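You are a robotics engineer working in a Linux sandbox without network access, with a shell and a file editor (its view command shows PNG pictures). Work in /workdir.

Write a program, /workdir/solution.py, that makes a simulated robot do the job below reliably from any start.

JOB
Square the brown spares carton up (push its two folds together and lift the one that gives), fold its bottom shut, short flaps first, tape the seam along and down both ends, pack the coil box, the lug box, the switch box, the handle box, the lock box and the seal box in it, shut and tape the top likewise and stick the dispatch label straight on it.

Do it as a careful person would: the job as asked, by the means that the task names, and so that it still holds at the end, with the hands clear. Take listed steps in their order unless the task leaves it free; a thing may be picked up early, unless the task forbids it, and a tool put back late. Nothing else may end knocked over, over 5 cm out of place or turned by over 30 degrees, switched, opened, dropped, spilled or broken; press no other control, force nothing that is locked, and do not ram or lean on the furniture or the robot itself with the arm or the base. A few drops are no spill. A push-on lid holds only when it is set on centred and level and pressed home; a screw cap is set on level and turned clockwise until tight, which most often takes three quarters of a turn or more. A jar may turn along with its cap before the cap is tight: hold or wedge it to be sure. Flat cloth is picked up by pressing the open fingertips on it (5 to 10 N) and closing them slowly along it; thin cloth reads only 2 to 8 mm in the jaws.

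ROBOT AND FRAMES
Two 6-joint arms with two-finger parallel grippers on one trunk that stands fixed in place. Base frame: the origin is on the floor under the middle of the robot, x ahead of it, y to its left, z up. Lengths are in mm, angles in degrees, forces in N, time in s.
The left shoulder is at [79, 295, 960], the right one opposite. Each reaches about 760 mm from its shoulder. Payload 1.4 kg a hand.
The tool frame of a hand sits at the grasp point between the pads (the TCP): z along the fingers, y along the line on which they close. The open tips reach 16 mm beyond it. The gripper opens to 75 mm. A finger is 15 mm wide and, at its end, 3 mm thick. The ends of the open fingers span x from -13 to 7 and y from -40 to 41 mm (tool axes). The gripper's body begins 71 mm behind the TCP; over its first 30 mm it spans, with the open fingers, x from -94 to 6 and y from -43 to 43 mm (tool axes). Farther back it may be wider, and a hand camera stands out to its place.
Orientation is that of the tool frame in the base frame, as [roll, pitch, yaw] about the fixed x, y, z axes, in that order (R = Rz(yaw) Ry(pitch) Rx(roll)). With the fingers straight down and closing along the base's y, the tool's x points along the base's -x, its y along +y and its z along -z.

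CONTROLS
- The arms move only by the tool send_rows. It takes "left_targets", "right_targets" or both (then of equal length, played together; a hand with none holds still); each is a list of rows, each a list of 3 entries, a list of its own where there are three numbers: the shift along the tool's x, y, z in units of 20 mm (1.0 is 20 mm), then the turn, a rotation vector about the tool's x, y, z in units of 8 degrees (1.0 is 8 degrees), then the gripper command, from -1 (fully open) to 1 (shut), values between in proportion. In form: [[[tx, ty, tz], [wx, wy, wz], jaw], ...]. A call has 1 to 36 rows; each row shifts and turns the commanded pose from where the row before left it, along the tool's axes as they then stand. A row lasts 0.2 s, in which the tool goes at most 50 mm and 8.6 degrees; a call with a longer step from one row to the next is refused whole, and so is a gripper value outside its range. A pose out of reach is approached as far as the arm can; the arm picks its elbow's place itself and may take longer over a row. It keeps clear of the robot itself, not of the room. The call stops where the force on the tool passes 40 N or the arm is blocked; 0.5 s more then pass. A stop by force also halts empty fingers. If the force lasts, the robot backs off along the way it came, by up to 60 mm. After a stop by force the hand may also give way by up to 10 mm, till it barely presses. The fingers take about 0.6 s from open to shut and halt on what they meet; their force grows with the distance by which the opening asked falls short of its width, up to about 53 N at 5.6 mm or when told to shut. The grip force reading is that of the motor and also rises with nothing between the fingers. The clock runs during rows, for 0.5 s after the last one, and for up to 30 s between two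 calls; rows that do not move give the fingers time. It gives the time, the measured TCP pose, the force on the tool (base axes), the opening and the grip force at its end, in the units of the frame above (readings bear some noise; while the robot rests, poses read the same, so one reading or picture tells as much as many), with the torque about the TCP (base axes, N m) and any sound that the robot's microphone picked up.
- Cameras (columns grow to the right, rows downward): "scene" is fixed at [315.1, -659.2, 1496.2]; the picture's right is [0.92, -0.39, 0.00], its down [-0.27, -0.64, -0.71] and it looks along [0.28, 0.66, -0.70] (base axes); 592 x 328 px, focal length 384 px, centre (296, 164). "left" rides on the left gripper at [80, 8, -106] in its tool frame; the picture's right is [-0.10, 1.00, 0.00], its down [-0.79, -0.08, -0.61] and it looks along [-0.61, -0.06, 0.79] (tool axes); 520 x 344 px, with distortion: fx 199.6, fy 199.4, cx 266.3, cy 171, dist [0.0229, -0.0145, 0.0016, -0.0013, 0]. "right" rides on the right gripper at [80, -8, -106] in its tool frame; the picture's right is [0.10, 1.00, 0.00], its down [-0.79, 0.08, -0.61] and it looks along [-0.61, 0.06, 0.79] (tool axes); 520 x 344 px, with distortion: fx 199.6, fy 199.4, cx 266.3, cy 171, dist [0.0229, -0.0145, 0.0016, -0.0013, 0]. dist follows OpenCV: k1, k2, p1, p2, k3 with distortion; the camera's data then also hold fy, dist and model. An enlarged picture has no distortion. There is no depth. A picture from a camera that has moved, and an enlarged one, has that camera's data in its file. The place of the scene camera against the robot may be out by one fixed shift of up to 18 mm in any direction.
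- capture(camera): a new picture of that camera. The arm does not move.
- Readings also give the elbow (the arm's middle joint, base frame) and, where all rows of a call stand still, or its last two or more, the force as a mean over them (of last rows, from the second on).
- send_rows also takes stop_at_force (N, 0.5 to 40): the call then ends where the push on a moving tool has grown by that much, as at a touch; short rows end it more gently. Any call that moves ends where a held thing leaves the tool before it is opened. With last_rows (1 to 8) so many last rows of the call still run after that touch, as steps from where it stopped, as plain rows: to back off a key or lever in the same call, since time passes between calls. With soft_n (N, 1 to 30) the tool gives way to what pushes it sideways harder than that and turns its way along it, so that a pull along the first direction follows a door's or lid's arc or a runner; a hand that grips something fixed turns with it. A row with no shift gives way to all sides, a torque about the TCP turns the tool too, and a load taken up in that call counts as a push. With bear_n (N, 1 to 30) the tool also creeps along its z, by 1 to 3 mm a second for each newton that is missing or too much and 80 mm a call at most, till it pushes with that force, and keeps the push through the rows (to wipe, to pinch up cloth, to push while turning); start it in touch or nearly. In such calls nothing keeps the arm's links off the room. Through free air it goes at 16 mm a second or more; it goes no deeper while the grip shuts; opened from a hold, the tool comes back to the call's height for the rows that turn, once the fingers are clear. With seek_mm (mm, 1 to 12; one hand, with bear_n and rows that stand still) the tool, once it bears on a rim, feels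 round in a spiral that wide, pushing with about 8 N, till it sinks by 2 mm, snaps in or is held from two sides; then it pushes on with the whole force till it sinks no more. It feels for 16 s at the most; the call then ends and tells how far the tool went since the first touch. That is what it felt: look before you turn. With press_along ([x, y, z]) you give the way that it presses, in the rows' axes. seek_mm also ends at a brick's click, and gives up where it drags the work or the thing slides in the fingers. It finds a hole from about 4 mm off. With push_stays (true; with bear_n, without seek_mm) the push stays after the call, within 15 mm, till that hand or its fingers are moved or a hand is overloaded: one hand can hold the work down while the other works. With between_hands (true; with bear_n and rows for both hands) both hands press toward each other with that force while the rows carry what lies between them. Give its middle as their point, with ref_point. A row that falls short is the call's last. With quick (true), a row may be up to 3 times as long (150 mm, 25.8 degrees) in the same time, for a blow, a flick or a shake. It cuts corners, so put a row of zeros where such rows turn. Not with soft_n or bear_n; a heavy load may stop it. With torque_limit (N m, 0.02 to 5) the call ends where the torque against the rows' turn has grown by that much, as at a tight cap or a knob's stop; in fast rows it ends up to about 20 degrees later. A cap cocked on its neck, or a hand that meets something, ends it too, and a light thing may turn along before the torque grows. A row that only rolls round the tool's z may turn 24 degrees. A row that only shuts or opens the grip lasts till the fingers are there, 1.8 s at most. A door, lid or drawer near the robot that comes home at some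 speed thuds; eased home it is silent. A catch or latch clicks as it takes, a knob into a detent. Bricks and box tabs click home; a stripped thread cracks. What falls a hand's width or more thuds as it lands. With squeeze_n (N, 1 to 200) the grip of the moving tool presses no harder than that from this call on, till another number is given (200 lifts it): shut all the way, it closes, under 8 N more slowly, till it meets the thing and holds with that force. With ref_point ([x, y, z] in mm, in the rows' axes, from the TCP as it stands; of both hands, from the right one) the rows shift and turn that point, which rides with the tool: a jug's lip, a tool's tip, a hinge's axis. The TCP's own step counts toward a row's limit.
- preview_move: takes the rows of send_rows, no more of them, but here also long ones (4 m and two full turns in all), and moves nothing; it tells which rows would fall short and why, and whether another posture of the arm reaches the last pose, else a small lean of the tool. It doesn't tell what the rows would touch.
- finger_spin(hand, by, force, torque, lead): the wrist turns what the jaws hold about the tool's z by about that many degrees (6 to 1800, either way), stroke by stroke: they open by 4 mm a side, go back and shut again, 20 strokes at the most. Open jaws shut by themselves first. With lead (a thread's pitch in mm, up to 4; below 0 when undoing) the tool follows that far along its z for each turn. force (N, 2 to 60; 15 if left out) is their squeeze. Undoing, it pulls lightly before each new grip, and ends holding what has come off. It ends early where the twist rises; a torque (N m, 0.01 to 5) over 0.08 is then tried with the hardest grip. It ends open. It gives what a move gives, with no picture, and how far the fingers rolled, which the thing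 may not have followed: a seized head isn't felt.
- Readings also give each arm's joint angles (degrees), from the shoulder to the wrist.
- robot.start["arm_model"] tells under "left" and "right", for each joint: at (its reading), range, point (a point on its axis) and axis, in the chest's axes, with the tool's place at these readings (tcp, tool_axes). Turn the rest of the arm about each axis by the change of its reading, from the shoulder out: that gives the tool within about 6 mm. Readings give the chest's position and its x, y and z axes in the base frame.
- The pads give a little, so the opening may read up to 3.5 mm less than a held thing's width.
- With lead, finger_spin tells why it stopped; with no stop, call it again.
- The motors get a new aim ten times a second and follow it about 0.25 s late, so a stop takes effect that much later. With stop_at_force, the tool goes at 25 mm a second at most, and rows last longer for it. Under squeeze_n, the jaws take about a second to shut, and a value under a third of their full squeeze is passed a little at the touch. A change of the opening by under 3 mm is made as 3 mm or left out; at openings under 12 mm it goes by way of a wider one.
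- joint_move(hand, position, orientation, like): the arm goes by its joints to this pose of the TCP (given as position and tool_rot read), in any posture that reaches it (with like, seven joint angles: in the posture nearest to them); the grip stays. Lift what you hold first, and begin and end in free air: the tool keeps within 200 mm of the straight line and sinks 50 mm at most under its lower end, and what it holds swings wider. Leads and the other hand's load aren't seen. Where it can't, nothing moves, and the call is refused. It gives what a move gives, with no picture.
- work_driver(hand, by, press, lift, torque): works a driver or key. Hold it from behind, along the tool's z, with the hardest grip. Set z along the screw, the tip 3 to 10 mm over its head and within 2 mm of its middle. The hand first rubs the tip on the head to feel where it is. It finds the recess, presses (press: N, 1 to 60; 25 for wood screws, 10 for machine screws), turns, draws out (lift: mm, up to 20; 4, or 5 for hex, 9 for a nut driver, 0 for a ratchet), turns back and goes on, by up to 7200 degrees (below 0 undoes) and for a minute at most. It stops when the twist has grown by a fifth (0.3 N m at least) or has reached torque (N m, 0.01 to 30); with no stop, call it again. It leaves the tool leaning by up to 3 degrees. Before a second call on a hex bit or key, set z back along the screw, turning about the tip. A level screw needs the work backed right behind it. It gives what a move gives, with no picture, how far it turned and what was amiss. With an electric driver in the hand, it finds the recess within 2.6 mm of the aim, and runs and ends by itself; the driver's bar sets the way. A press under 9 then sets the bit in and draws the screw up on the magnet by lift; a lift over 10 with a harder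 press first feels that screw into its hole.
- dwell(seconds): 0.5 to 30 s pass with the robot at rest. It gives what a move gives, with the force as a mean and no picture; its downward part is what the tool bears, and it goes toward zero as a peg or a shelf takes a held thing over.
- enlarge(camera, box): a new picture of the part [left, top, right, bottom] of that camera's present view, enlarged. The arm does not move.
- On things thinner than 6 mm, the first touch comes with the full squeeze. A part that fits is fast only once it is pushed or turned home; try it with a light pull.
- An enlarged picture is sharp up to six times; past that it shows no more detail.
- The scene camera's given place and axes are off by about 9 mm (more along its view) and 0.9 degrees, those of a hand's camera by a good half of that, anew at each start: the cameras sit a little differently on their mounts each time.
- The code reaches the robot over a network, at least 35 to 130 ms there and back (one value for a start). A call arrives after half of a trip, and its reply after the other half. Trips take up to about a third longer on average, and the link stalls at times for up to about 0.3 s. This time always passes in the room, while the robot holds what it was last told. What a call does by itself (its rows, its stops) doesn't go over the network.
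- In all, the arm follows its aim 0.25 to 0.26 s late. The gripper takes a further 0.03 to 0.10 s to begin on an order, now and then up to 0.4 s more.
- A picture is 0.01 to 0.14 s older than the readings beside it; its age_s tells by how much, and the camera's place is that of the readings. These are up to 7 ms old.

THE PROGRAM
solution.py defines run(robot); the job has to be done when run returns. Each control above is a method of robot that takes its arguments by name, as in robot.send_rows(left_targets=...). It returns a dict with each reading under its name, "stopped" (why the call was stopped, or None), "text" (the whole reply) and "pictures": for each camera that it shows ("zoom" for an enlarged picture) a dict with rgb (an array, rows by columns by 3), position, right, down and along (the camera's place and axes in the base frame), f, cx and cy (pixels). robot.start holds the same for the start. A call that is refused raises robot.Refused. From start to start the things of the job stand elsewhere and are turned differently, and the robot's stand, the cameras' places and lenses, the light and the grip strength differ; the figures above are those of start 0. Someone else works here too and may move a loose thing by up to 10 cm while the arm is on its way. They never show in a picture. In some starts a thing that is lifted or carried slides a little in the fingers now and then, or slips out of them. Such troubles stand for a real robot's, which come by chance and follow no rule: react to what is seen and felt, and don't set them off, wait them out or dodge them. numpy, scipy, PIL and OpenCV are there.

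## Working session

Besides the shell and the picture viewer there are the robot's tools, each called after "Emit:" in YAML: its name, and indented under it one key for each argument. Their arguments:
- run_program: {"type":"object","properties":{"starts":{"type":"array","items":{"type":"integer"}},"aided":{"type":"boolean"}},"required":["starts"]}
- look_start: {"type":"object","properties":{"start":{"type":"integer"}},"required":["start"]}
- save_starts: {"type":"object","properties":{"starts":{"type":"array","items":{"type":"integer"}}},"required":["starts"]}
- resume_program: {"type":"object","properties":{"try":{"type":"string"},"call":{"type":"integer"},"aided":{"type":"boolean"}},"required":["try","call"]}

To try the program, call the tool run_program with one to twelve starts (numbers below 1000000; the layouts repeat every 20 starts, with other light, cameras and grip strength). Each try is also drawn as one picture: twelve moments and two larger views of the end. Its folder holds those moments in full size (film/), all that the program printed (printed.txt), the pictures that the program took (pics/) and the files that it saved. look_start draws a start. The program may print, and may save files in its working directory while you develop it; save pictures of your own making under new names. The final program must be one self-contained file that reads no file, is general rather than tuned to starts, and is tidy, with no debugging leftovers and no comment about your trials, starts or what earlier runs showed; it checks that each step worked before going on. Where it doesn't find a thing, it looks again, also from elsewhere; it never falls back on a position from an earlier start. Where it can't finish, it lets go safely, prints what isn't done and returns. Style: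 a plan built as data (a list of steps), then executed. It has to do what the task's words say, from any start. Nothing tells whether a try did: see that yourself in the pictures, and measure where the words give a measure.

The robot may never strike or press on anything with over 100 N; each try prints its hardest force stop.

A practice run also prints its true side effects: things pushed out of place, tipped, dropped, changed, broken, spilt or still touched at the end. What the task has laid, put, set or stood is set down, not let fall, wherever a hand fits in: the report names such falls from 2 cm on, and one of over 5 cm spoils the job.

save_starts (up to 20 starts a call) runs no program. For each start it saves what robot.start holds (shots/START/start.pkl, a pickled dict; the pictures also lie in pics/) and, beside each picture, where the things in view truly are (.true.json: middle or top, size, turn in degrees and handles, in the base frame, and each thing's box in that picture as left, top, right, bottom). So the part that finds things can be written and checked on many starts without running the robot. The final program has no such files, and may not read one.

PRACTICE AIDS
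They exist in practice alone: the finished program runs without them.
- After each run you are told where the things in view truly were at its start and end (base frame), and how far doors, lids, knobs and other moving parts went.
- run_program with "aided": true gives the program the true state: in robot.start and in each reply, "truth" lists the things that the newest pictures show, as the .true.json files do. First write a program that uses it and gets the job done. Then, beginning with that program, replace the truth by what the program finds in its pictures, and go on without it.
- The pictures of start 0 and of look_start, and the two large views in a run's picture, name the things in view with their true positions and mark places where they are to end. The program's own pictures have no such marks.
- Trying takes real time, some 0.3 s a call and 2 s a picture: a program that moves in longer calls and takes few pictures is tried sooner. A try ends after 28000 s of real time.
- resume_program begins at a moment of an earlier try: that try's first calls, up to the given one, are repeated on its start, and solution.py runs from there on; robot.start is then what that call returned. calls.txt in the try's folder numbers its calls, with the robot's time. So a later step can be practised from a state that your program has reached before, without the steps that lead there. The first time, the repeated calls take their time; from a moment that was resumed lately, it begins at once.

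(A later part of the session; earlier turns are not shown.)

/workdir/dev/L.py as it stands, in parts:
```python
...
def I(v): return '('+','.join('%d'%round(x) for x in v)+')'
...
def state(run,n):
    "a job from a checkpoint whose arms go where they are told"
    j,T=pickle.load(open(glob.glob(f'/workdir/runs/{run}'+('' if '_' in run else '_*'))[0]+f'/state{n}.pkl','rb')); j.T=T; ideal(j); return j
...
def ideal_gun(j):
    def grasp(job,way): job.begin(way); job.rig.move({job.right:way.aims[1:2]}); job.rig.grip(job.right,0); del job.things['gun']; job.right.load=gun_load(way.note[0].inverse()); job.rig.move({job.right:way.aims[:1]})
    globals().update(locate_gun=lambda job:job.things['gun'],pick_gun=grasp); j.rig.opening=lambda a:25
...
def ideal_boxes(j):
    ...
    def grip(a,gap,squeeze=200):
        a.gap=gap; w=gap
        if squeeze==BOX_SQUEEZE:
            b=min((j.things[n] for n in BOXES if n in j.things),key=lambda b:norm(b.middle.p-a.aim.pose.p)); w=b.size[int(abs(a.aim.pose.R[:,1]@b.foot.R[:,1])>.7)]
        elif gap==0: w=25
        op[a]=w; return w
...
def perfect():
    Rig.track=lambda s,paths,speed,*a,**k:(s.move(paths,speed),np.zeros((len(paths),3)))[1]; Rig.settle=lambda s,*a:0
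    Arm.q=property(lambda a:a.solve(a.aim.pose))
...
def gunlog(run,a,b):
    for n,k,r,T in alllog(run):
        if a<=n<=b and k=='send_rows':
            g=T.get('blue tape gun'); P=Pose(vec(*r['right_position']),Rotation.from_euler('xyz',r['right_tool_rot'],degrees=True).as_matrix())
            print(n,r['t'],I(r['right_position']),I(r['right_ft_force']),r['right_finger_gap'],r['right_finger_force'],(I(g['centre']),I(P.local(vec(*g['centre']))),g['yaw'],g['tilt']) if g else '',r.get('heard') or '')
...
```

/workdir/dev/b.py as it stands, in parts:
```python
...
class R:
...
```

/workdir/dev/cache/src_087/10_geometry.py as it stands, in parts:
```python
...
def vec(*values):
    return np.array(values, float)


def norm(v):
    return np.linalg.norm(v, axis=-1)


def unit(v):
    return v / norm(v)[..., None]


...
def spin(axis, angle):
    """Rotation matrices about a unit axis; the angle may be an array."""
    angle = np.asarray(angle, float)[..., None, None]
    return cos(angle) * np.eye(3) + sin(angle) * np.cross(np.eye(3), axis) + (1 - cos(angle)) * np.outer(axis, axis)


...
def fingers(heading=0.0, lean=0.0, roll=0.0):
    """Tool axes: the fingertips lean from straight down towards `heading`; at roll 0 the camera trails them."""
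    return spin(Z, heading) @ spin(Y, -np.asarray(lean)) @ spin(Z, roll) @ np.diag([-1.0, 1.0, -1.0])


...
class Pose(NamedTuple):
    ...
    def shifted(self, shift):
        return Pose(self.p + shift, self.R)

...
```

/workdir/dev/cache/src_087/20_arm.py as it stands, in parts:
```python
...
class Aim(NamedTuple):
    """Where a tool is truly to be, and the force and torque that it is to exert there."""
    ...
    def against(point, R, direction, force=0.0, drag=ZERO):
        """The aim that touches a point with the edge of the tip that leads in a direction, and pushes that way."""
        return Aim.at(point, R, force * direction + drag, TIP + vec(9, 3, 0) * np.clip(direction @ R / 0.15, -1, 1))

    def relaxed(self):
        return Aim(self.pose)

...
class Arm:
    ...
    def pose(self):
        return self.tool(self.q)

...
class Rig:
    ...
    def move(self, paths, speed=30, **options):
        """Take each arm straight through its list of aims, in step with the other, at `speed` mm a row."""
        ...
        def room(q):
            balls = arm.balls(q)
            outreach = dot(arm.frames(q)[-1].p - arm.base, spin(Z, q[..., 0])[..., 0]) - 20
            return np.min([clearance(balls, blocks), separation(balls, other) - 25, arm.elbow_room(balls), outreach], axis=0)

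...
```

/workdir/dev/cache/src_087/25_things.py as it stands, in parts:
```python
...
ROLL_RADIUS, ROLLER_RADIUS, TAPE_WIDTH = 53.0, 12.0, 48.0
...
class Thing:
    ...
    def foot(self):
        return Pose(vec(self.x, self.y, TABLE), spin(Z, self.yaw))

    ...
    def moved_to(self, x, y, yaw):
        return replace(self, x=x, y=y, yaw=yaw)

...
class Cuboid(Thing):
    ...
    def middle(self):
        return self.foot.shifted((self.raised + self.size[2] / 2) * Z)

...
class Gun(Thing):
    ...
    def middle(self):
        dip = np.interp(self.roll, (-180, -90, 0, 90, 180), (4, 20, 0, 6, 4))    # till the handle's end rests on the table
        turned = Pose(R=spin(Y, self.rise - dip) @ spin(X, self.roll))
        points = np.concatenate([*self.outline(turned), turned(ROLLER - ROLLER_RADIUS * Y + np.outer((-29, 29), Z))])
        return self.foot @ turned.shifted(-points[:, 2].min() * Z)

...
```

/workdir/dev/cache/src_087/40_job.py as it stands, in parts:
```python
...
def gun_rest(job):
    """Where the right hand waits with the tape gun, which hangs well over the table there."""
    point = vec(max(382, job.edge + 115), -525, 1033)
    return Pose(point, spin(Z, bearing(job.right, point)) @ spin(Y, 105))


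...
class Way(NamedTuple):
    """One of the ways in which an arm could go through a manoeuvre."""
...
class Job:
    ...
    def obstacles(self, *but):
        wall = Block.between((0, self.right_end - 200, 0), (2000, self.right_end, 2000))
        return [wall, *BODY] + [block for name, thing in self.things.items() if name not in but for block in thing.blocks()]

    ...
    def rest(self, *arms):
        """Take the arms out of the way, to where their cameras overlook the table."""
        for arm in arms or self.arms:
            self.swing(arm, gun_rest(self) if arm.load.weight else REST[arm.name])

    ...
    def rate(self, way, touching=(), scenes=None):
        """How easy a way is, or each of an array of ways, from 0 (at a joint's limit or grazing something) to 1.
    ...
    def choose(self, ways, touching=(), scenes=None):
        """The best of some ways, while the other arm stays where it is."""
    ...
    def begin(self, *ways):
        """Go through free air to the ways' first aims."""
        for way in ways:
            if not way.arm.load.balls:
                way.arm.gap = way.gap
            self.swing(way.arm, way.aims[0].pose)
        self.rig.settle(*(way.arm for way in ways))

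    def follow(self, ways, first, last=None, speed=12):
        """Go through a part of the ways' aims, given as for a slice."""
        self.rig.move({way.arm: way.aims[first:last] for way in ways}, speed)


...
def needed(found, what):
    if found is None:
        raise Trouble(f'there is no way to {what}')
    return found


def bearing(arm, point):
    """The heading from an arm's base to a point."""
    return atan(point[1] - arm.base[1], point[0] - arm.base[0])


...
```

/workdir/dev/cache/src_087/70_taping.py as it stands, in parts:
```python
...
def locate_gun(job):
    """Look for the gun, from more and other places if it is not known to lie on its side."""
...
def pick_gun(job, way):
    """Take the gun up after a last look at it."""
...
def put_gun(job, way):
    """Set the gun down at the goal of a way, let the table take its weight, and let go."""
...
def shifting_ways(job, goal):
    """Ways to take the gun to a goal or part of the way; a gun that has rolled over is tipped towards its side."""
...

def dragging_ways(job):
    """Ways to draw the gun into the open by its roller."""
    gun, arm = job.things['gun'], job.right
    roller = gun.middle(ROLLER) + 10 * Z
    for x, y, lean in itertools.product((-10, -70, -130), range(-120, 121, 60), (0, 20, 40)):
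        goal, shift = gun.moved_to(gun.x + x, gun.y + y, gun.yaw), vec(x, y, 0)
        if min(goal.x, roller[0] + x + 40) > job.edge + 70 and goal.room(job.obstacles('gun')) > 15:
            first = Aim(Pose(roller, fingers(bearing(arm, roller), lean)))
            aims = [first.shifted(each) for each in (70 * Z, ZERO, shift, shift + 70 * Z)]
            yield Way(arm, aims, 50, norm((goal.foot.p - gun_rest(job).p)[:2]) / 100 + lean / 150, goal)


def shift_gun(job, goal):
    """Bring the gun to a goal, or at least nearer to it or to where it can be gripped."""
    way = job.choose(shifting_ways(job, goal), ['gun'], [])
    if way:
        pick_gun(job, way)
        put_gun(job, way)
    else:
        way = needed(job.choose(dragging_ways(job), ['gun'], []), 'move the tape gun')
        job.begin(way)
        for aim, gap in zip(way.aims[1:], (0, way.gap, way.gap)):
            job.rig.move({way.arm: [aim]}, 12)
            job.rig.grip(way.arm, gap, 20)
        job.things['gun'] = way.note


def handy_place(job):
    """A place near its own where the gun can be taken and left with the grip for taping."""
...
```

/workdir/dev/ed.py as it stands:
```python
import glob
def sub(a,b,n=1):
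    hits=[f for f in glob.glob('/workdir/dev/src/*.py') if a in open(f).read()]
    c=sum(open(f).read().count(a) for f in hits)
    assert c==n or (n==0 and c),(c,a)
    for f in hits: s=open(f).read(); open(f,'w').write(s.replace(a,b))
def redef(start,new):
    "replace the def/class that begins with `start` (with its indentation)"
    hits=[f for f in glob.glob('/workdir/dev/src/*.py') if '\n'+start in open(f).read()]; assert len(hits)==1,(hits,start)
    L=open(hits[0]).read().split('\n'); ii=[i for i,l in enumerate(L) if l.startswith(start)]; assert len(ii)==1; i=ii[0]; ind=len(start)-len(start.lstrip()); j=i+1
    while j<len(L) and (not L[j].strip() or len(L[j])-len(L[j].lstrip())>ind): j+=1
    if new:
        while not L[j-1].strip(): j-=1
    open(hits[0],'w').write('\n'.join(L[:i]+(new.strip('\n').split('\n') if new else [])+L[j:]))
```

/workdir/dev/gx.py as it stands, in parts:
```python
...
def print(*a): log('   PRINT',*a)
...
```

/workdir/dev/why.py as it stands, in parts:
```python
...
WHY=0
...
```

```bash
cd /workdir/dev; sed -n 75,112p src/60_carton.py; sed -n '/    def swing/,/def look(/p' src/40_job.py
```

```text
    """Ways to draw the flat carton a share of the way to a goal with a fingertip of each hand."""
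    feet = [slid(job.carton, goal, each).foot for each in np.linspace(0, share, 5)]
    for arm, along, near, lean in itertools.product(job.arms, (60, 90, 115, 140), (40, -20, -55, -95), (0, 10, 25, 40, 55)):
        spot = vec(-arm.side * along - 25, near, 2 * BOARD)
        if min(foot(spot)[0] for foot in feet) < job.edge + 15:
            continue
        R = feet[0].R.T @ fingers(bearing(arm, feet[0](spot)), lean)
        drag = (feet[-1](spot) - feet[0](spot)) / (norm(feet[-1](spot) - feet[0](spot)) + 5)
        touch, end = (Aim.against(foot(spot), foot.R @ R, -Z, 7) for foot in (feet[0], feet[-1]))
        stroke = [Aim.against(foot(spot), foot.R @ R, -Z, 7, 5.5 * drag) for foot in feet]
        aims = [touch.relaxed().shifted(50 * Z), touch.relaxed(), touch, *stroke, end, end.relaxed(),
                end.relaxed().shifted(50 * Z)]
        yield Way(arm, aims, cost=lean / 150 + abs(abs(spot[0]) - 120) / 150)


def slide_flat(job):
    """The fingers go a little farther than the carton is to go, since it creeps back under them."""
    carton, goal = see_carton(job), job.stations['opening']
    creep = min(25 / (carton.foot.distance(goal.foot) @ (1, 2) + 1), 0.6)
    beyond = replace(goal, yaw=goal.yaw + (0.8 if job.attempt else 0.3) * np.clip(wrap(goal.yaw - carton.yaw), -8, 8))
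    pairs = (job.choose_pair(slide_ways(job, beyond, share), ['carton']) for share in (1 + creep, 1, 0.6))
    pair = needed(next(filter(None, pairs), None), 'slide the carton')
    job.begin(*pair)
    job.follow(pair, 1, speed=14)
    job.things['carton'] = slid(carton, goal, 0.9)


def flat_in_place(job):
    see_carton(job)
    return is_at_station(job, 'opening', 25, 6 + job.attempt)


def wedge_ways(job, pushes):
    """Ways for the left fingertips to lie on the table against the left fold and meet some pushes there."""
    carton, inward = job.carton, job.carton.foot.R[:, 0]
    crease = carton.foot((-WIDTH / 2 * cos(carton.corner) - LENGTH / 2 - 2, 0, 2))
    for toe in (0, 12, 25):
        R = fingers(carton.yaw + toe, 45, 90)
    def swing(self, arm, goal):
        """Go through free air to a pose or to joint angles; a resting arm makes way."""
        goal, other = arm.solve(goal) if isinstance(goal, Pose) else goal, self.rig.other(arm)
        blocks = self.obstacles() + [self.table]
        if rests(other) and separation(arm.balls(goal), other.balls(other.q)) < 90:
            self.rig.swing(other, mirrored(other, ASIDE), blocks)
        self.rig.swing(arm, goal, blocks)

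    def rest(self, *arms):
        """Take the arms out of the way, to where their cameras overlook the table."""
        for arm in arms or self.arms:
            self.swing(arm, gun_rest(self) if arm.load.weight else REST[arm.name])

    def look(self, thing, margin=60, cameras=None):
```

```bash
cd /workdir/dev; sed -n '/def look(/,$p' src/40_job.py
```

```text
    def look(self, thing, margin=60, cameras=None):
        """Close-ups of a thing and its surroundings from the scene's camera (None) and the hands'."""
        points, margin = np.concatenate(thing.solids()), vec(margin, margin, 0)
        around = Block.between(points.min(axis=0) - margin, points.max(axis=0) + margin)
        views = [self.cameras.close_up(camera, around) for camera in cameras or (None, *self.arms)]
        if not any(views):
            raise Trouble('no camera faces the work')
        return [view for view in views if view]

    def look_at_load(self, arm, thing):
        """Close-ups of what a hand carries, which is otherwise masked along with the arm."""
        load, arm.load = arm.load, arm.load._replace(balls=())
        try:
            return self.look(thing, 25, (None, self.right))
        finally:
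            arm.load = load

    def peer_at(self, point, normal, seed):
        """Take a hand's camera, by a short way, to where it has a clear view of a spot on a surface."""
        choices, chance = [], np.random.default_rng(seed)
        for arm, other in [*itertools.permutations(self.arms)] * 30:
            q = chance.uniform(JOINT_LOW + 10, JOINT_HIGH - 10, (10000, 6))
            camera = arm.tool(q) @ arm.mount
            sight = point - camera.p
            local = (sight[:, None] @ camera.R)[:, 0]
            facing = (abs(local[:, :2]) + 65 < local[:, 2:] * (1.25, 0.85)).all(axis=1) & (unit(sight) @ normal < -0.5)
            facing &= abs(norm(sight) - 290) < 130
            balls, others = arm.balls(q[facing]), other.balls(other.q)
            line = np.linspace(camera.p[facing] + 45 * unit(sight[facing]), point, 20, axis=1)
            beam = np.insert(line, 3, np.linspace(8, 45, 20), axis=-1)
            room = np.min([separation(beam, balls), separation(beam, others), separation(balls, others) - 90,
                           arm.elbow_room(balls) - 30, clearance(balls, self.obstacles() + [self.table]) - 30], axis=0)
            choices += [(norm(each - arm.q), arm, each) for each in q[facing][room > 0]]
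        _, arm, q = needed(min(choices, key=lambda choice: choice[0], default=None), 'get a clear view')
        self.swing(arm, q)
        return arm

    def rate(self, way, touching=(), scenes=None):
        """How easy a way is, or each of an array of ways, from 0 (at a joint's limit or grazing something) to 1.

        The fingers may touch the table and the things named in `touching`, but the rest of the arm may not.
        Where these things move, `scenes` gives their blocks for each aim.
        """
        q = way.joints()
        ease = np.minimum((way.arm.margin(q).min(axis=0) - 3) / 10, 1)
        if np.all(ease < 0):
            return ease
        balls = way.arm.balls(q, way.gap)
        body = way.arm.balls(q, way.gap, Load())[..., FINGER_ENDS:, :]
        room = [*clearance(balls, self.obstacles(*touching)) - 3, *clearance(body, [self.table])]
        if scenes is not None:
            room += [clearance(part, blocks) for part, blocks in zip(body, scenes)]
        else:
            room += [clearance(body, self.things[name].blocks()).min(axis=0) for name in touching]
        return np.minimum(ease, np.min(room, axis=0) / 15)

    def merit(self, ways, touching=()):
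        """The ease less the cost of the best of some ways."""
        rated = ((self.rate(way, touching), way.cost) for way in ways)
        return max((ease - cost for ease, cost in rated if ease > 0), default=-99)

    def choose(self, ways, touching=(), scenes=None):
        """The best of some ways, while the other arm stays where it is."""
        best, best_score = None, -np.inf
        for way in sorted(ways, key=lambda way: way.cost):
            if 1 - way.cost <= best_score:
                break
            ease, other = self.rate(way, touching, scenes), self.rig.other(way.arm)
            if ease > 0 and not rests(other):
                ease = min(ease, apart(way.arm.balls(way.joints(), way.gap), other.balls(other.q)))
            if ease > 0 and ease - way.cost > best_score and way.is_allowed():
                best, best_score = way, ease - way.cost
        return best

    def choose_pair(self, ways, touching=(), scenes=None):
        """The best ways for the left and the right arm to go through together."""
        rated = sorted(((self.rate(way, touching, scenes), way) for way in ways), key=lambda pair: pair[1].cost - pair[0])
        sides = [list(itertools.islice(((ease, way, arm.balls(way.joints(), way.gap)) for ease, way in rated
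                                        if way.arm is arm and ease > 0 and way.is_allowed()), 30)) for arm in self.arms]
        best, best_score = None, -np.inf
        for (ease_a, a, balls_a), (ease_b, b, balls_b) in itertools.product(*sides):
            eases = ease_a, ease_b, apart(balls_a, balls_b)
            score = min(eases) + sum(eases) / 3 - a.cost - b.cost
            if min(eases) > 0 and score > best_score:
                best, best_score = (a, b), score
        return best

    def begin(self, *ways):
        """Go through free air to the ways' first aims."""
        for way in ways:
            if not way.arm.load.balls:
                way.arm.gap = way.gap
            self.swing(way.arm, way.aims[0].pose)
        self.rig.settle(*(way.arm for way in ways))

    def follow(self, ways, first, last=None, speed=12):
        """Go through a part of the ways' aims, given as for a slice."""
        self.rig.move({way.arm: way.aims[first:last] for way in ways}, speed)


def apart(balls, others):
    """How well two arms keep out of each other's way, up to 1."""
    return min((separation(balls, others).min() - 15) / 30, 1)


def needed(found, what):
    if found is None:
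        raise Trouble(f'there is no way to {what}')
    return found


def bearing(arm, point):
    """The heading from an arm's base to a point."""
    return atan(point[1] - arm.base[1], point[0] - arm.base[0])


def lookouts(job):
    """The postures of the survey, varied a little after a failure."""
    scatter = np.random.default_rng(job.attempt).normal(0, min(2 * job.attempt, 5), SURVEY.shape)
    return np.clip(SURVEY + scatter, JOINT_LOW + 5, JOINT_HIGH - 5)


def survey(job):
    """Look around, calibrate arms and cameras, and find everything."""
    views, job.things = [], {}
    for arm in job.arms:
        arm.gap = 0
        for q in lookouts(job):
            job.swing(arm, mirrored(arm, q))
            views.append(job.cameras.take(arm))
    views.append(job.cameras.take())
    size = np.tile(views[-1].shape[::-1], 2)
    views += [job.cameras.take(box=vec(x, y, x + 0.45, y + 0.45) * size) for x in (0.15, 0.5) for y in (0.1, 0.5)]
    calibration = Calibration(job.cameras, views)
    calibration.refine((0.12, 0.08, 0.05, 0.03, 0.02, 0.012, 0.008, 0.006, 0.005, 0.005))
    job.cameras.find_casts(views)
    if calibration.refine((0.02, 0.012, 0.008, 0.005, 0.005, 0.005), find_flat_carton(views)) > 0.002:
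        raise Trouble('the pictures do not agree with each other')
    job.edge, job.left_end, job.right_end = find_table(views)
    feeder, label = find_feeder(views, job.edge)
    job.things = {'carton': find_flat_carton(views), 'card': find_card(views, job.edge), 'gun': find_gun(views),
                  'feeder': feeder, 'label': label}
    job.gun_place = job.things['gun']
    note_boxes(job, views)
    lay_out(job)


def lay_out(job):
    job.stations = {station: choose_station(job, station) for station in STATIONS}


def all_found(job):
    return all(name in job.things for name in BOXES)
```

```bash
cd /workdir/dev; cat > y_.py <<'E'
from ed import *
redef("def dragging_ways(", '''def dragging_ways(job):
    """Ways to press on the gun's roll and draw it into the open."""
    gun, arm = job.things['gun'], job.right
    heading = bearing(arm, gun.middle.p)
    top = gun.middle.p + (ROLL_RADIUS * Z if gun.on_edge else TAPE_WIDTH / 2 * Z - 25 * spin(Z, heading)[:, 0])
    for x, y, lean in itertools.product((-10, -70, -130), range(-120, 121, 60), (0, 20, 40, 52, 64)):
        goal, shift = gun.moved_to(gun.x + x, gun.y + y, gun.yaw), vec(x, y, 0)
        if goal.x > job.edge + 70 and goal.room(job.obstacles('gun')) > 15:
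            press, draw = (Aim.against(top, fingers(heading, lean), -Z, 18, drag * unit(shift)) for drag in (0, 12))
            stroke = [press.relaxed().shifted(50 * Z), press.relaxed(), press, draw]
            cost = norm((goal.foot.p - gun_rest(job).p)[:2]) / 100 + lean / 150
            yield Way(arm, stroke + [aim.shifted(shift) for aim in stroke[::-1]], 30, cost, goal)
''')
sub("""        for aim, gap in zip(way.aims[1:], (0, way.gap, way.gap)):
            job.rig.move({way.arm: [aim]}, 12)
            job.rig.grip(way.arm, gap, 20)
""","""        job.follow([way], 1)
""")
E
python3 y_.py; cat > x_.py <<'E'
exec(open('L.py').read())
perfect(); j=state('088_start66',562); ideal_gun(j); ideal_boxes(j)
print(j.things['gun']); WHY=0
for k in range(3):
    w=j.choose(dragging_ways(j),['gun'],[]); print(w and (w.note,w.cost,j.rate(w,['gun'],[]),[I(a.pose.p) for a in w.aims],w.aims[0].pose.R[:,2]))
    shift_gun(j,handy_place(j)); print(j.things['gun']); j.rest()
E
python3 x_.py; python3 b.py go 088_start66:562:16
```

```text
Gun(x=np.float64(726.25), y=np.float64(-410.0), yaw=np.float64(88.75), roll=0, rise=0)
(Gun(x=np.float64(596.25), y=np.float64(-530.0), yaw=np.float64(88.75), roll=0, rise=0), np.float64(1.6801044229942728), np.float64(1.0), ['(693,-404,858)', '(693,-404,808)', '(693,-404,808)', '(693,-404,808)', '(563,-524,808)', '(563,-524,808)', '(563,-524,808)', '(563,-524,858)'], array([ 0.8, -0.1, -0.6]))
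Gun(x=np.float64(596.25), y=np.float64(-530.0), yaw=np.float64(88.75), roll=0, rise=0)
(Gun(x=np.float64(526.25), y=np.float64(-530.0), yaw=np.float64(88.75), roll=0, rise=0), np.float64(0.901139873350763), np.float64(1.0), ['(568,-518,859)', '(568,-518,809)', '(568,-518,809)', '(568,-518,809)', '(498,-518,809)', '(498,-518,809)', '(498,-518,809)', '(498,-518,859)'], array([ 0.6, -0.3, -0.8]))
Gun(x=np.float64(526.25), y=np.float64(-530.0), yaw=np.float64(88.75), roll=0, rise=0)
(Gun(x=np.float64(456.25), y=np.float64(-530.0), yaw=np.float64(88.75), roll=0, rise=0), np.float64(0.21733482141539054), np.float64(1.0), ['(504,-519,860)', '(504,-519,810)', '(504,-519,810)', '(504,-519,810)', '(434,-519,810)', '(434,-519,810)', '(434,-519,810)', '(434,-519,860)'], array([ 0.3, -0.2, -0.9]))
Gun(x=np.float64(520.0), y=np.float64(-595.0), yaw=np.float64(26.75), roll=0, rise=0)
smoke ok send_rows
```

```bash
cd /workdir/dev; cat > y_.py <<'E'
from ed import *
sub("itertools.product((-10, -70, -130), range(-120, 121, 60), (0, 20, 40, 52, 64))","itertools.product(range(-10, -251, -60), range(-120, 121, 60), (0, 20, 40, 52, 64))")
E
python3 y_.py; python3 x_.py | cut -c1-150; python3 b.py go 088_start66:562:16 VERBOSE=1
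```

```text
Gun(x=np.float64(726.25), y=np.float64(-410.0), yaw=np.float64(88.75), roll=0, rise=0)
(Gun(x=np.float64(476.25), y=np.float64(-530.0), yaw=np.float64(88.75), roll=0, rise=0), np.float64(0.48828675704935215), np.float64(1.0), ['(693,-404
Gun(x=np.float64(476.25), y=np.float64(-530.0), yaw=np.float64(88.75), roll=0, rise=0)
(Gun(x=np.float64(466.25), y=np.float64(-530.0), yaw=np.float64(88.75), roll=0, rise=0), np.float64(0.05963430220938282), np.float64(1.0), ['(452,-516
Gun(x=np.float64(520.0), y=np.float64(-595.0), yaw=np.float64(26.75), roll=0, rise=0)
(Gun(x=np.float64(450.0), y=np.float64(-535.0), yaw=np.float64(26.75), roll=0, rise=0), np.float64(0.2973455280019006), np.float64(1.0), ['(499,-582,8
Gun(x=np.float64(520.0), y=np.float64(-595.0), yaw=np.float64(26.75), roll=0, rise=0)
smoke ok send_rows
```

Emit:
resume_program:
  try: "088_start66"
  call: 562
  aided: true

```text
start 66: the program ran to its end; ended at 1274 s after 161 calls; force stops 1, the hardest at 120 N; side effects: none; picture: runs/089_start66/film.png
truly, at the start (base frame, mm): brown spares carton middle [520.0, -268.0, 742.0], turned -88.0 degrees; coil box middle [464.0, 77.0, 759.0], turned -10.0 degrees; brown spares carton inside top [476.0, -270.0, 818.0], turned -88.0 degrees; lug box middle [620.0, -49.0, 757.0], turned -61.0 degrees; switch box middle [547.0, 81.0, 755.0], turned 48.0 degrees; handle box middle [552.0, 213.0, 754.0], turned -30.0 degrees; lock box middle [514.0, -19.0, 753.0], turned -16.0 degrees; seal box middle [407.0, -3.0, 752.0], turned 99.0 degrees; dispatch label middle [695.0, 114.0, 815.0], turned -105.0 degrees; brown spares carton left bottom flap middle [434.0, -236.0, 748.0], turned to 0.0 degrees (shut 90.0, open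 0.0); brown spares carton front bottom flap middle [431.0, -271.0, 742.0], turned to 0.0 degrees (shut 90.0, open 0.0); brown spares carton left wall middle [519.0, -233.0, 748.0], turned to 2.0 degrees (shut 90.0, open 0.0); brown spares carton back bottom flap middle [436.0, -421.0, 751.0], turned to 0.0 degrees (shut 90.0, open 0.0); brown spares carton right bottom flap middle [441.0, -456.0, 744.0], turned to -0.0 degrees (shut 90.0, open 0.0); brown spares carton back wall middle [525.0, -418.0, 751.0], turned to 178.0 degrees (shut 90.0, open 0.0); brown spares carton left top flap middle [604.0, -231.0, 748.0], turned to 0.0 degrees (shut 90.0, open 0.0)
truly, at the end (base frame, mm): brown spares carton middle [395.0, -207.0, 866.0], turned -32.0 degrees; coil box middle [430.0, 268.0, 759.0], turned -40.0 degrees; brown spares carton inside top [436.0, -142.0, 911.0], turned -32.0 degrees; lug box middle [601.0, 173.0, 757.0], turned -100.0 degrees; switch box middle [601.0, 295.0, 755.0], turned 60.0 degrees; handle box middle [552.0, 213.0, 754.0], turned -30.0 degrees; lock box middle [505.0, 143.0, 753.0], turned -80.0 degrees; seal box middle [427.0, 172.0, 752.0], turned 0.0 degrees; dispatch label middle [695.0, 114.0, 815.0], turned -105.0 degrees; blue tape gun middle [501.0, -621.0, 769.0], turned 26.0 degrees; brown spares carton right wall middle [533.0, -203.0, 866.0], turned to 87.4 degrees (shut 90.0, open 0.0); brown spares carton right bottom flap middle [502.0, -182.0, 913.0], turned to 90.1 degrees (shut 90.0, open 0.0); brown spares carton front bottom flap middle [415.0, -175.0, 917.0], turned to 90.3 degrees (shut 90.0, open 0.0); brown spares carton right top flap middle [533.0, -204.0, 782.0], turned to 0.1 degrees (shut 90.0, open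 0.0); brown spares carton front top flap middle [395.0, -206.0, 778.0], turned to 1.5 degrees (shut 90.0, open 0.0); brown spares carton left wall middle [344.0, -84.0, 866.0], turned to 87.4 degrees (shut 90.0, open 0.0)
truly, parts that move: brown spares carton left bottom flap turns from 90 (shut) to 0 (open) degrees: 0 at the start, 0 to 150.3 on the way, 91.2 at the end; brown spares carton front bottom flap turns from 90 (shut) to 0 (open) degrees: 0 at the start, -1.5 to 90.4 on the way, 90.3 at the end; brown spares carton left wall turns from 90 (shut) to 0 (open) degrees: 2 at the start, 2 to 101.5 on the way, 87.4 at the end; brown spares carton back bottom flap turns from 90 (shut) to 0 (open) degrees: 0 at the start, -1.5 to 90.3 on the way, 90.3 at the end; brown spares carton right bottom flap turns from 90 (shut) to 0 (open) degrees: -0 at the start, -0 to 145.2 on the way, 90.1 at the end; brown spares carton back wall turns from 90 (shut) to 0 (open) degrees: 178 at the start, 45 to 178 on the way, 92.6 at the end; brown spares carton left top flap turns from 90 (shut) to 0 (open) degrees: 0 at the start, 0 to 0 on the way, 0 at the end; brown spares carton right wall turns from 90 (shut) to 0 (open) degrees: 2 at the start, 2 to 135 on the way, 87.4 at the end
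```

```bash
cd /workdir/dev; cut -c1-175 ../runs/089_start66/log.txt | head -50; cat > x_.py <<'E'
exec(open('L.py').read())
gunlog('089_start66',562,600)
E
python3 x_.py
```

```text
== 14 tape the left end of the bottom  #562
    move #569 l(285,218,1078) e(1,-1,0) F(0,0,0) g74 r(692,-407,858) e(0,-1,1) F(0,0,0) g30 fb=90 ft=1 lb=91 lw=87 rb=90 c(395,-207,866) -32 90
  !! 570 1015.7 {'stopped': 'stopped in row 34 (right hand): the force on the tool passed its limit at 120 N (the readings are from after the stop); the commanded pose is now 
   reset left  dt 0.8 moved (0,0,0) F (0,0,1) (0,0,1) 
   reset right  dt 0.9 moved (0,-1,-1) F (-1,0,1) (-1,0,1) 
    move #572 l(285,217,1078) e(0,0,0) F(0,0,1) g74 r(618,-423,765) e(0,-1,-1) F(-1,0,1) g30 fb=90 ft=1 lb=91 lw=87 rb=90 c(395,-207,866) -32 90
   EXC act Trouble('stopped in row 34 (right hand): the force on the tool passed its limit at 120 N (the readings are from after the stop); the commanded pose is #572 ['tape',
   PRINT Trouble: stopped in row 34 (right hand): the force on the tool passed its limit at 120 N (the readings are from after the stop); the commanded pose is now the measure
    move #573 l(285,217,1078) e(0,0,0) F(0,0,0) g74 r(596,-418,824) e(0,1,-3) F(1,-1,-1) g30 bb=90 fb=90 ft=1 rb=90 rw=87 c(395,-207,866) -32 90
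   tint 0 (0,0,0,0,0,0,0,0,0)
   tint 0 (3,2,-1,1,3,-1,-4,-1,0)
   tint 0 (44,-6,-21,-20,-20,-13,-5,-1,2)
   tint 1 (2,-1,0,1,-1,-1,2,-1,-2)
   tint 2 (0,-1,-4,-1,-1,1,2,2,0)
   seen (429,-141,-32) corner 89  (90,90,90,90) | true bb=90 fb=90 ft=1 lb=91 lw=87 rb=90 c(395,-207,866) -32 90
   NOT OK
== 14 tape the left end of the bottom AGAIN 1 #586
    move #597 l(285,218,1076) e(1,-1,-2) F(-1,1,0) g74 r(640,-513,862) e(2,-1,3) F(1,0,0) g74 lb=91 lw=87 rb=90 c(395,-207,866) -32 90
    move #598 l(285,218,1076) e(1,-1,-2) F(0,1,0) g74 r(636,-511,851) e(-3,1,-9) F(-3,1,0) g74 lb=91 lw=87 rb=90 c(395,-207,866) -32 90
    move #599 l(285,218,1076) e(1,-1,-2) F(0,0,0) g74 r(640,-512,862) e(1,-1,2) F(2,-1,0) g74 lb=91 lw=87 rb=90 c(395,-207,866) -32 90
    move #601 l(285,218,1076) e(1,-1,-2) F(0,0,0) g74 r(650,-515,799) e(4,1,10) F(-3,1,0) g74 lb=91 lw=87 rb=90 c(395,-207,866) -32 90
    move #602 l(285,218,1076) e(1,-1,-2) F(0,0,0) g74 r(647,-515,790) e(0,1,0) F(1,0,0) g74 lb=91 lw=87 rb=90 c(395,-207,866) -32 90
    move #604 l(285,218,1076) e(1,-1,-2) F(0,0,-1) g74 r(638,-509,849) e(-1,3,-11) F(4,-2,-3) g46 lb=91 lw=87 rb=90 c(395,-207,866) -32 90
    move #606 l(285,218,1076) e(1,-1,-2) F(-1,0,0) g74 r(458,-526,828) e(-3,2,21) F(-1,-2,6) g45 fb=90 ft=1 lw=87 rb=90 c(395,-207,866) -32 90
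    move #607 l(285,218,1076) e(1,-1,-2) F(0,1,0) g74 r(456,-520,821) e(-5,8,15) F(-4,2,5) g45 fb=90 ft=1 lw=87 rb=90 c(395,-207,866) -32 90
    move #608 l(285,218,1076) e(1,-1,-2) F(0,0,0) g74 r(456,-520,821) e(-5,8,14) F(-4,1,7) g45 fb=90 ft=1 lw=87 rb=90 c(395,-207,866) -32 90
    move #609 l(285,218,1076) e(1,-1,-2) F(0,0,-1) g74 r(456,-520,821) e(-5,8,14) F(-6,4,5) g45 fb=90 ft=1 lw=87 rb=90 c(395,-207,866) -32 90
    move #610 l(285,218,1076) e(1,-1,-2) F(1,0,-1) g74 r(456,-520,820) e(-5,8,25) F(-6,2,10) g45 fb=90 ft=1 lw=87 rb=90 c(395,-207,866) -32 90
    move #611 l(285,218,1076) e(1,-1,-2) F(-1,1,0) g74 r(455,-519,818) e(-6,9,23) F(-6,2,13) g45 fb=90 ft=1 lw=87 rb=90 c(395,-207,866) -32 90
    move #613 l(285,218,1076) e(1,-1,-2) F(-1,0,0) g74 r(424,-565,822) e(0,0,-19) F(-1,1,0) g74 ft=1 lb=91 lw=87 rb=90 c(395,-207,866) -32 90
    move #624 l(285,218,1076) e(1,-1,-2) F(0,0,0) g74 r(405,-553,836) e(-1,-1,0) F(0,0,0) g61 fb=90 ft=1 lb=91 lw=87 c(395,-207,866) -32 90
    move #626 l(285,218,1076) e(1,-1,-2) F(0,1,0) g74 r(401,-553,766) e(-2,-1,0) F(0,0,0) g61 bb=90 ft=1 lb=91 lw=87 c(395,-207,866) -32 90
    move #627 l(285,218,1076) e(1,-1,-2) F(0,0,0) g74 r(401,-552,764) e(-2,0,-2) F(1,0,-1) g61 bb=90 ft=1 lb=91 lw=87 c(395,-207,866) -32 90
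    move #628 l(285,218,1076) e(1,-1,-2) F(0,0,-1) g74 r(402,-551,765) e(-1,1,-1) F(0,0,1) g61 bb=90 ft=1 lb=91 lw=87 c(395,-207,866) -32 90
    move #629 l(285,218,1076) e(1,-1,-2) F(-1,0,-1) g74 r(404,-552,765) e(0,0,-1) F(1,0,-1) g61 bb=90 ft=1 lb=91 lw=87 c(395,-207,866) -32 90
    move #631 l(285,218,1076) e(1,-1,-2) F(0,0,-1) g74 r(409,-556,839) e(4,-4,3) F(0,0,-5) g21 fb=90 ft=1 lb=91 lw=87 c(395,-207,866) -32 90
    move #633 l(285,218,1076) e(1,-1,-2) F(-1,1,1) g74 r(468,-670,815) e(12,-12,37) F(-4,0,2) g21 bb=90 fb=90 lb=91 lw=87 c(395,-207,866) -32 90
    move #634 l(285,218,1076) e(1,-1,-2) F(0,-1,-1) g74 r(462,-672,793) e(5,-15,15) F(-2,-4,2) g21 bb=90 fb=90 lb=91 lw=87 c(395,-207,866) -32 90
    move #635 l(285,218,1076) e(1,-1,-2) F(0,0,0) g74 r(466,-664,785) e(10,-6,7) F(-5,0,2) g21 bb=90 fb=90 lb=91 lw=87 c(395,-207,866) -32 90
    move #636 l(285,218,1076) e(1,-1,-2) F(0,0,-1) g74 r(466,-664,785) e(10,-6,7) F(-2,-2,2) g21 bb=90 fb=90 lb=91 lw=87 c(395,-207,866) -32 90
    move #637 l(285,218,1076) e(1,-1,-2) F(-1,0,0) g74 r(467,-665,783) e(10,-7,17) F(-3,-5,4) g21 bb=90 fb=90 lb=91 lw=87 c(395,-207,866) -32 90
    move #638 l(285,218,1076) e(1,-1,-2) F(0,0,-1) g74 r(464,-666,777) e(7,-8,11) F(-4,-1,7) g21 bb=90 fb=90 lb=91 lw=87 c(395,-207,866) -32 90
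    move #640 l(285,218,1076) e(1,-1,-2) F(0,0,-1) g74 r(445,-638,802) e(-11,20,-34) F(2,-2,0) g61 bb=90 ft=1 lb=91 lw=87 c(395,-207,866) -32 90
    move #651 l(285,218,1076) e(1,-1,-2) F(1,0,0) g74 r(455,-648,836) e(0,0,0) F(2,-1,0) g61 bb=90 fb=90 lb=91 lw=87 c(395,-207,866) -32 90
    move #653 l(285,218,1076) e(1,-1,-2) F(0,0,-1) g74 r(454,-652,767) e(0,-2,1) F(-1,2,1) g61 bb=90 fb=90 lb=91 lw=87 c(395,-207,866) -32 90
    move #654 l(285,218,1076) e(1,-1,-2) F(0,-1,0) g74 r(455,-651,766) e(1,-1,0) F(2,-1,0) g61 bb=90 fb=90 lb=91 lw=87 c(395,-207,866) -32 90
    move #655 l(285,218,1076) e(1,-1,-2) F(0,0,-1) g74 r(451,-648,761) e(-2,2,-5) F(-1,2,1) g61 bb=90 fb=90 lb=91 lw=87 c(395,-207,866) -32 90
    move #656 l(285,218,1076) e(1,-1,-2) F(-1,0,-1) g74 r(453,-649,765) e(0,1,-1) F(0,0,0) g61 bb=90 fb=90 lb=91 lw=87 c(395,-207,866) -32 90
    move #658 l(285,218,1076) e(1,-1,-2) F(0,0,0) g74 r(453,-646,831) e(-2,1,-5) F(2,0,-4) g21 bb=90 fb=90 lb=91 lw=87 c(395,-207,866) -32 90
    move #660 l(285,218,1076) e(1,-1,-2) F(0,0,-1) g74 r(455,-657,781) e(-1,0,3) F(0,0,-4) g21 bb=90 fb=90 lb=91 lw=87 c(395,-207,866) -32 90
563 995.2 (323,-426,992) (-2,0,0) 0.0 45.1  
565 998.6 (485,-515,958) (1,0,1) 0.0 45.0 ('(746,-450,769)', '(107,189,246)', 88.0, 0) 
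568 1007.4 (698,-411,887) (0,-1,1) 30.0 0.2 ('(746,-450,769)', '(71,-28,109)', 88.0, 0) 
569 1008.3 (697,-410,881) (0,0,0) 30.0 0.1 ('(746,-450,769)', '(66,-29,107)', 88.0, 0) 
570 1015.7 (616,-426,777) (1,-1,-1) 30.0 0.1 ('(672,-448,805)', '(-63,-11,20)', 88.0, 79) 
573 1019.6 (602,-422,842) (1,-1,-1) 30.0 0.1 ('(656,-463,789)', '(-5,-28,81)', 77.0, 90) 
574 1020.6 (602,-423,842) (1,0,0) 30.0 0.1 ('(656,-463,789)', '(-5,-27,81)', 77.0, 90) 
575 1024.1 (235,-303,1105) (0,0,0) 30.0 0.0  
582 1029.2 (235,-303,1105) (1,0,1) 30.0 0.1  
584 1033.5 (235,-303,1105) (0,0,-1) 30.0 0.1  
586 1036.1 (235,-303,1105) (0,-1,0) 30.0 0.0  
587 1039.2 (429,-234,1036) (0,0,0) 0.0 45.4  
589 1043.8 (512,-278,1004) (0,1,1) 0.0 44.9  
591 1046.2 (478,-518,945) (0,1,0) 0.0 44.9 ('(656,-463,789)', '(82,123,193)', 77.0, 90) 
593 1049.6 (336,-423,980) (1,-1,0) 0.0 45.3  
596 1057.0 (645,-518,878) (-2,0,1) 74.5 0.1 ('(656,-463,789)', '(-59,43,77)', 77.0, 90) 
597 1057.8 (648,-519,880) (1,0,0) 74.5 0.0 ('(656,-463,789)', '(-58,48,76)', 77.0, 90) 
598 1058.8 (644,-516,868) (-3,1,0) 74.5 0.0 ('(656,-463,789)', '(-57,36,69)', 77.0, 90) 
599 1059.8 (648,-518,880) (2,-1,0) 74.5 0.0 ('(656,-463,789)', '(-58,47,76)', 77.0, 90) 
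```

```bash
cd /workdir/dev; cat > y_.py <<'E'
from ed import *
redef("def dragging_ways(", '''def dragging_ways(job):
    """Ways to draw the gun into the open by its roll, by so little that slipping fingertips would stay on it."""
    gun, others = job.things['gun'], job.obstacles('gun')
    beyond, height, force = (45, 30, 0) if gun.on_edge else (20, TAPE_WIDTH / 2, 11)
    for heading, lean in itertools.product(range(90, 271, 15), (0, 20, 40, 52, 64)):
        along = spin(Z, heading)[:, 0]
        spot, shift = gun.middle.p + height * Z - beyond * along, (beyond + 25) * along
        goal, R = gun.moved_to(gun.x + shift[0], gun.y + shift[1], gun.yaw), fingers(bearing(job.right, spot), lean)
        if goal.x > job.edge + 70 and goal.room(others) > min(15, gun.room(others)):
            press, draw = (Aim.against(spot, R, -Z, force, share * force * along) for share in (0, 0.7))
            stroke = [press.relaxed().shifted(50 * Z), press.relaxed(), press, draw]
            cost = norm((goal.foot.p - gun_rest(job).p)[:2]) / 50 + lean / 150
            yield Way(job.right, stroke + [aim.shifted(shift) for aim in stroke[::-1]], 0, cost, goal)
''')
redef("def shift_gun(", '''def shift_gun(job, goal):
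    """Bring the gun to a goal or at least nearer to it; where it cannot be gripped, it is dragged first."""
    for _ in range(8):
        way = job.choose(shifting_ways(job, goal), ['gun'], [])
        if way:
            pick_gun(job, way)
            return put_gun(job, way)
        way = needed(job.choose(dragging_ways(job), ['gun'], []), 'move the tape gun')
        job.begin(way)
        job.follow([way], 1, speed=8)
        job.things['gun'] = way.note
        locate_gun(job)
''')
E
python3 y_.py; python3 x_.py | cut -c1-350; python3 b.py go 088_start66:562:15 VERBOSE=1
```

```text
563 995.2 (323,-426,992) (-2,0,0) 0.0 45.1  
565 998.6 (485,-515,958) (1,0,1) 0.0 45.0 ('(746,-450,769)', '(107,189,246)', 88.0, 0) 
568 1007.4 (698,-411,887) (0,-1,1) 30.0 0.2 ('(746,-450,769)', '(71,-28,109)', 88.0, 0) 
569 1008.3 (697,-410,881) (0,0,0) 30.0 0.1 ('(746,-450,769)', '(66,-29,107)', 88.0, 0) 
570 1015.7 (616,-426,777) (1,-1,-1) 30.0 0.1 ('(672,-448,805)', '(-63,-11,20)', 88.0, 79) 
573 1019.6 (602,-422,842) (1,-1,-1) 30.0 0.1 ('(656,-463,789)', '(-5,-28,81)', 77.0, 90) 
574 1020.6 (602,-423,842) (1,0,0) 30.0 0.1 ('(656,-463,789)', '(-5,-27,81)', 77.0, 90) 
575 1024.1 (235,-303,1105) (0,0,0) 30.0 0.0  
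582 1029.2 (235,-303,1105) (1,0,1) 30.0 0.1  
584 1033.5 (235,-303,1105) (0,0,-1) 30.0 0.1  
586 1036.1 (235,-303,1105) (0,-1,0) 30.0 0.0  
587 1039.2 (429,-234,1036) (0,0,0) 0.0 45.4  
589 1043.8 (512,-278,1004) (0,1,1) 0.0 44.9  
591 1046.2 (478,-518,945) (0,1,0) 0.0 44.9 ('(656,-463,789)', '(82,123,193)', 77.0, 90) 
593 1049.6 (336,-423,980) (1,-1,0) 0.0 45.3  
596 1057.0 (645,-518,878) (-2,0,1) 74.5 0.1 ('(656,-463,789)', '(-59,43,77)', 77.0, 90) 
597 1057.8 (648,-519,880) (1,0,0) 74.5 0.0 ('(656,-463,789)', '(-58,48,76)', 77.0, 90) 
598 1058.8 (644,-516,868) (-3,1,0) 74.5 0.0 ('(656,-463,789)', '(-57,36,69)', 77.0, 90) 
599 1059.8 (648,-518,880) (2,-1,0) 74.5 0.0 ('(656,-463,789)', '(-58,47,76)', 77.0, 90) 
smoke ok send_rows
```

```bash
cd /workdir/dev; cat > x_.py <<'E'
exec(open('L.py').read())
perfect(); j=state('088_start66',562); ideal_gun(j); ideal_boxes(j); WHY=0
locate_gun=lambda j:print(I((j.things['gun'].x,j.things['gun'].y)))
shift_gun(j,handy_place(j)); print(j.things['gun']); j.rest()
E
python3 x_.py
```

```text
(687,-432)
(644,-444)
(605,-467)
Gun(x=np.float64(520.0), y=np.float64(-595.0), yaw=np.float64(26.75), roll=0, rise=0)
```

Emit:
resume_program:
  try: "088_start66"
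  call: 562
  aided: true

```text
start 66: the program ran to its end; ended at 4871 s after 1472 calls; force stops 2, the hardest at 136 N; side effects: none; picture: runs/090_start66/film.png
truly, at the start (base frame, mm): brown spares carton middle [520.0, -268.0, 742.0], turned -88.0 degrees; coil box middle [464.0, 77.0, 759.0], turned -10.0 degrees; brown spares carton inside top [476.0, -270.0, 818.0], turned -88.0 degrees; lug box middle [620.0, -49.0, 757.0], turned -61.0 degrees; switch box middle [547.0, 81.0, 755.0], turned 48.0 degrees; handle box middle [552.0, 213.0, 754.0], turned -30.0 degrees; lock box middle [514.0, -19.0, 753.0], turned -16.0 degrees; seal box middle [407.0, -3.0, 752.0], turned 99.0 degrees; dispatch label middle [695.0, 114.0, 815.0], turned -105.0 degrees; brown spares carton left bottom flap middle [434.0, -236.0, 748.0], turned to 0.0 degrees (shut 90.0, open 0.0); brown spares carton front bottom flap middle [431.0, -271.0, 742.0], turned to 0.0 degrees (shut 90.0, open 0.0); brown spares carton left wall middle [519.0, -233.0, 748.0], turned to 2.0 degrees (shut 90.0, open 0.0); brown spares carton back bottom flap middle [436.0, -421.0, 751.0], turned to 0.0 degrees (shut 90.0, open 0.0); brown spares carton right bottom flap middle [441.0, -456.0, 744.0], turned to -0.0 degrees (shut 90.0, open 0.0); brown spares carton back wall middle [525.0, -418.0, 751.0], turned to 178.0 degrees (shut 90.0, open 0.0); brown spares carton left top flap middle [604.0, -231.0, 748.0], turned to 0.0 degrees (shut 90.0, open 0.0)
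truly, at the end (base frame, mm): brown spares carton middle [395.0, -207.0, 866.0], turned -32.0 degrees; coil box middle [430.0, 268.0, 759.0], turned -40.0 degrees; brown spares carton inside top [436.0, -142.0, 911.0], turned -32.0 degrees; lug box middle [601.0, 173.0, 757.0], turned -100.0 degrees; switch box middle [601.0, 295.0, 755.0], turned 60.0 degrees; handle box middle [552.0, 213.0, 754.0], turned -30.0 degrees; lock box middle [505.0, 143.0, 753.0], turned -80.0 degrees; seal box middle [427.0, 172.0, 752.0], turned 0.0 degrees; dispatch label middle [695.0, 114.0, 815.0], turned -105.0 degrees; brown spares carton front bottom flap middle [415.0, -175.0, 917.0], turned to 90.3 degrees (shut 90.0, open 0.0); brown spares carton left bottom flap middle [375.0, -106.0, 912.0], turned to 91.2 degrees (shut 90.0, open 0.0); brown spares carton left wall middle [344.0, -84.0, 866.0], turned to 87.4 degrees (shut 90.0, open 0.0); brown spares carton back bottom flap middle [462.0, -113.0, 917.0], turned to 90.3 degrees (shut 90.0, open 0.0); brown spares carton right bottom flap middle [502.0, -182.0, 913.0], turned to 90.0 degrees (shut 90.0, open 0.0); brown spares carton front top flap middle [395.0, -206.0, 778.0], turned to 1.4 degrees (shut 90.0, open 0.0); brown spares carton left top flap middle [344.0, -84.0, 782.0], turned to 0.0 degrees (shut 90.0, open 0.0)
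truly, parts that move: brown spares carton left bottom flap turns from 90 (shut) to 0 (open) degrees: 0 at the start, 0 to 91.2 on the way, 91.2 at the end; brown spares carton front bottom flap turns from 90 (shut) to 0 (open) degrees: 0 at the start, 0 to 90.3 on the way, 90.3 at the end; brown spares carton left wall turns from 90 (shut) to 0 (open) degrees: 2 at the start, 2 to 87.4 on the way, 87.4 at the end; brown spares carton back bottom flap turns from 90 (shut) to 0 (open) degrees: 0 at the start, 0 to 90.3 on the way, 90.3 at the end; brown spares carton right bottom flap turns from 90 (shut) to 0 (open) degrees: -0 at the start, -0 to 90.2 on the way, 90 at the end; brown spares carton back wall turns from 90 (shut) to 0 (open) degrees: 178 at the start, 92.6 to 178 on the way, 92.6 at the end; brown spares carton left top flap turns from 90 (shut) to 0 (open) degrees: 0 at the start, 0 to 0 on the way, 0 at the end; brown spares carton front top flap turns from 90 (shut) to 0 (open) degrees: 1.5 at the start, 1.4 to 1.5 on the way, 1.4 at the end
FAILED 14 tape the left end of the bottom
```

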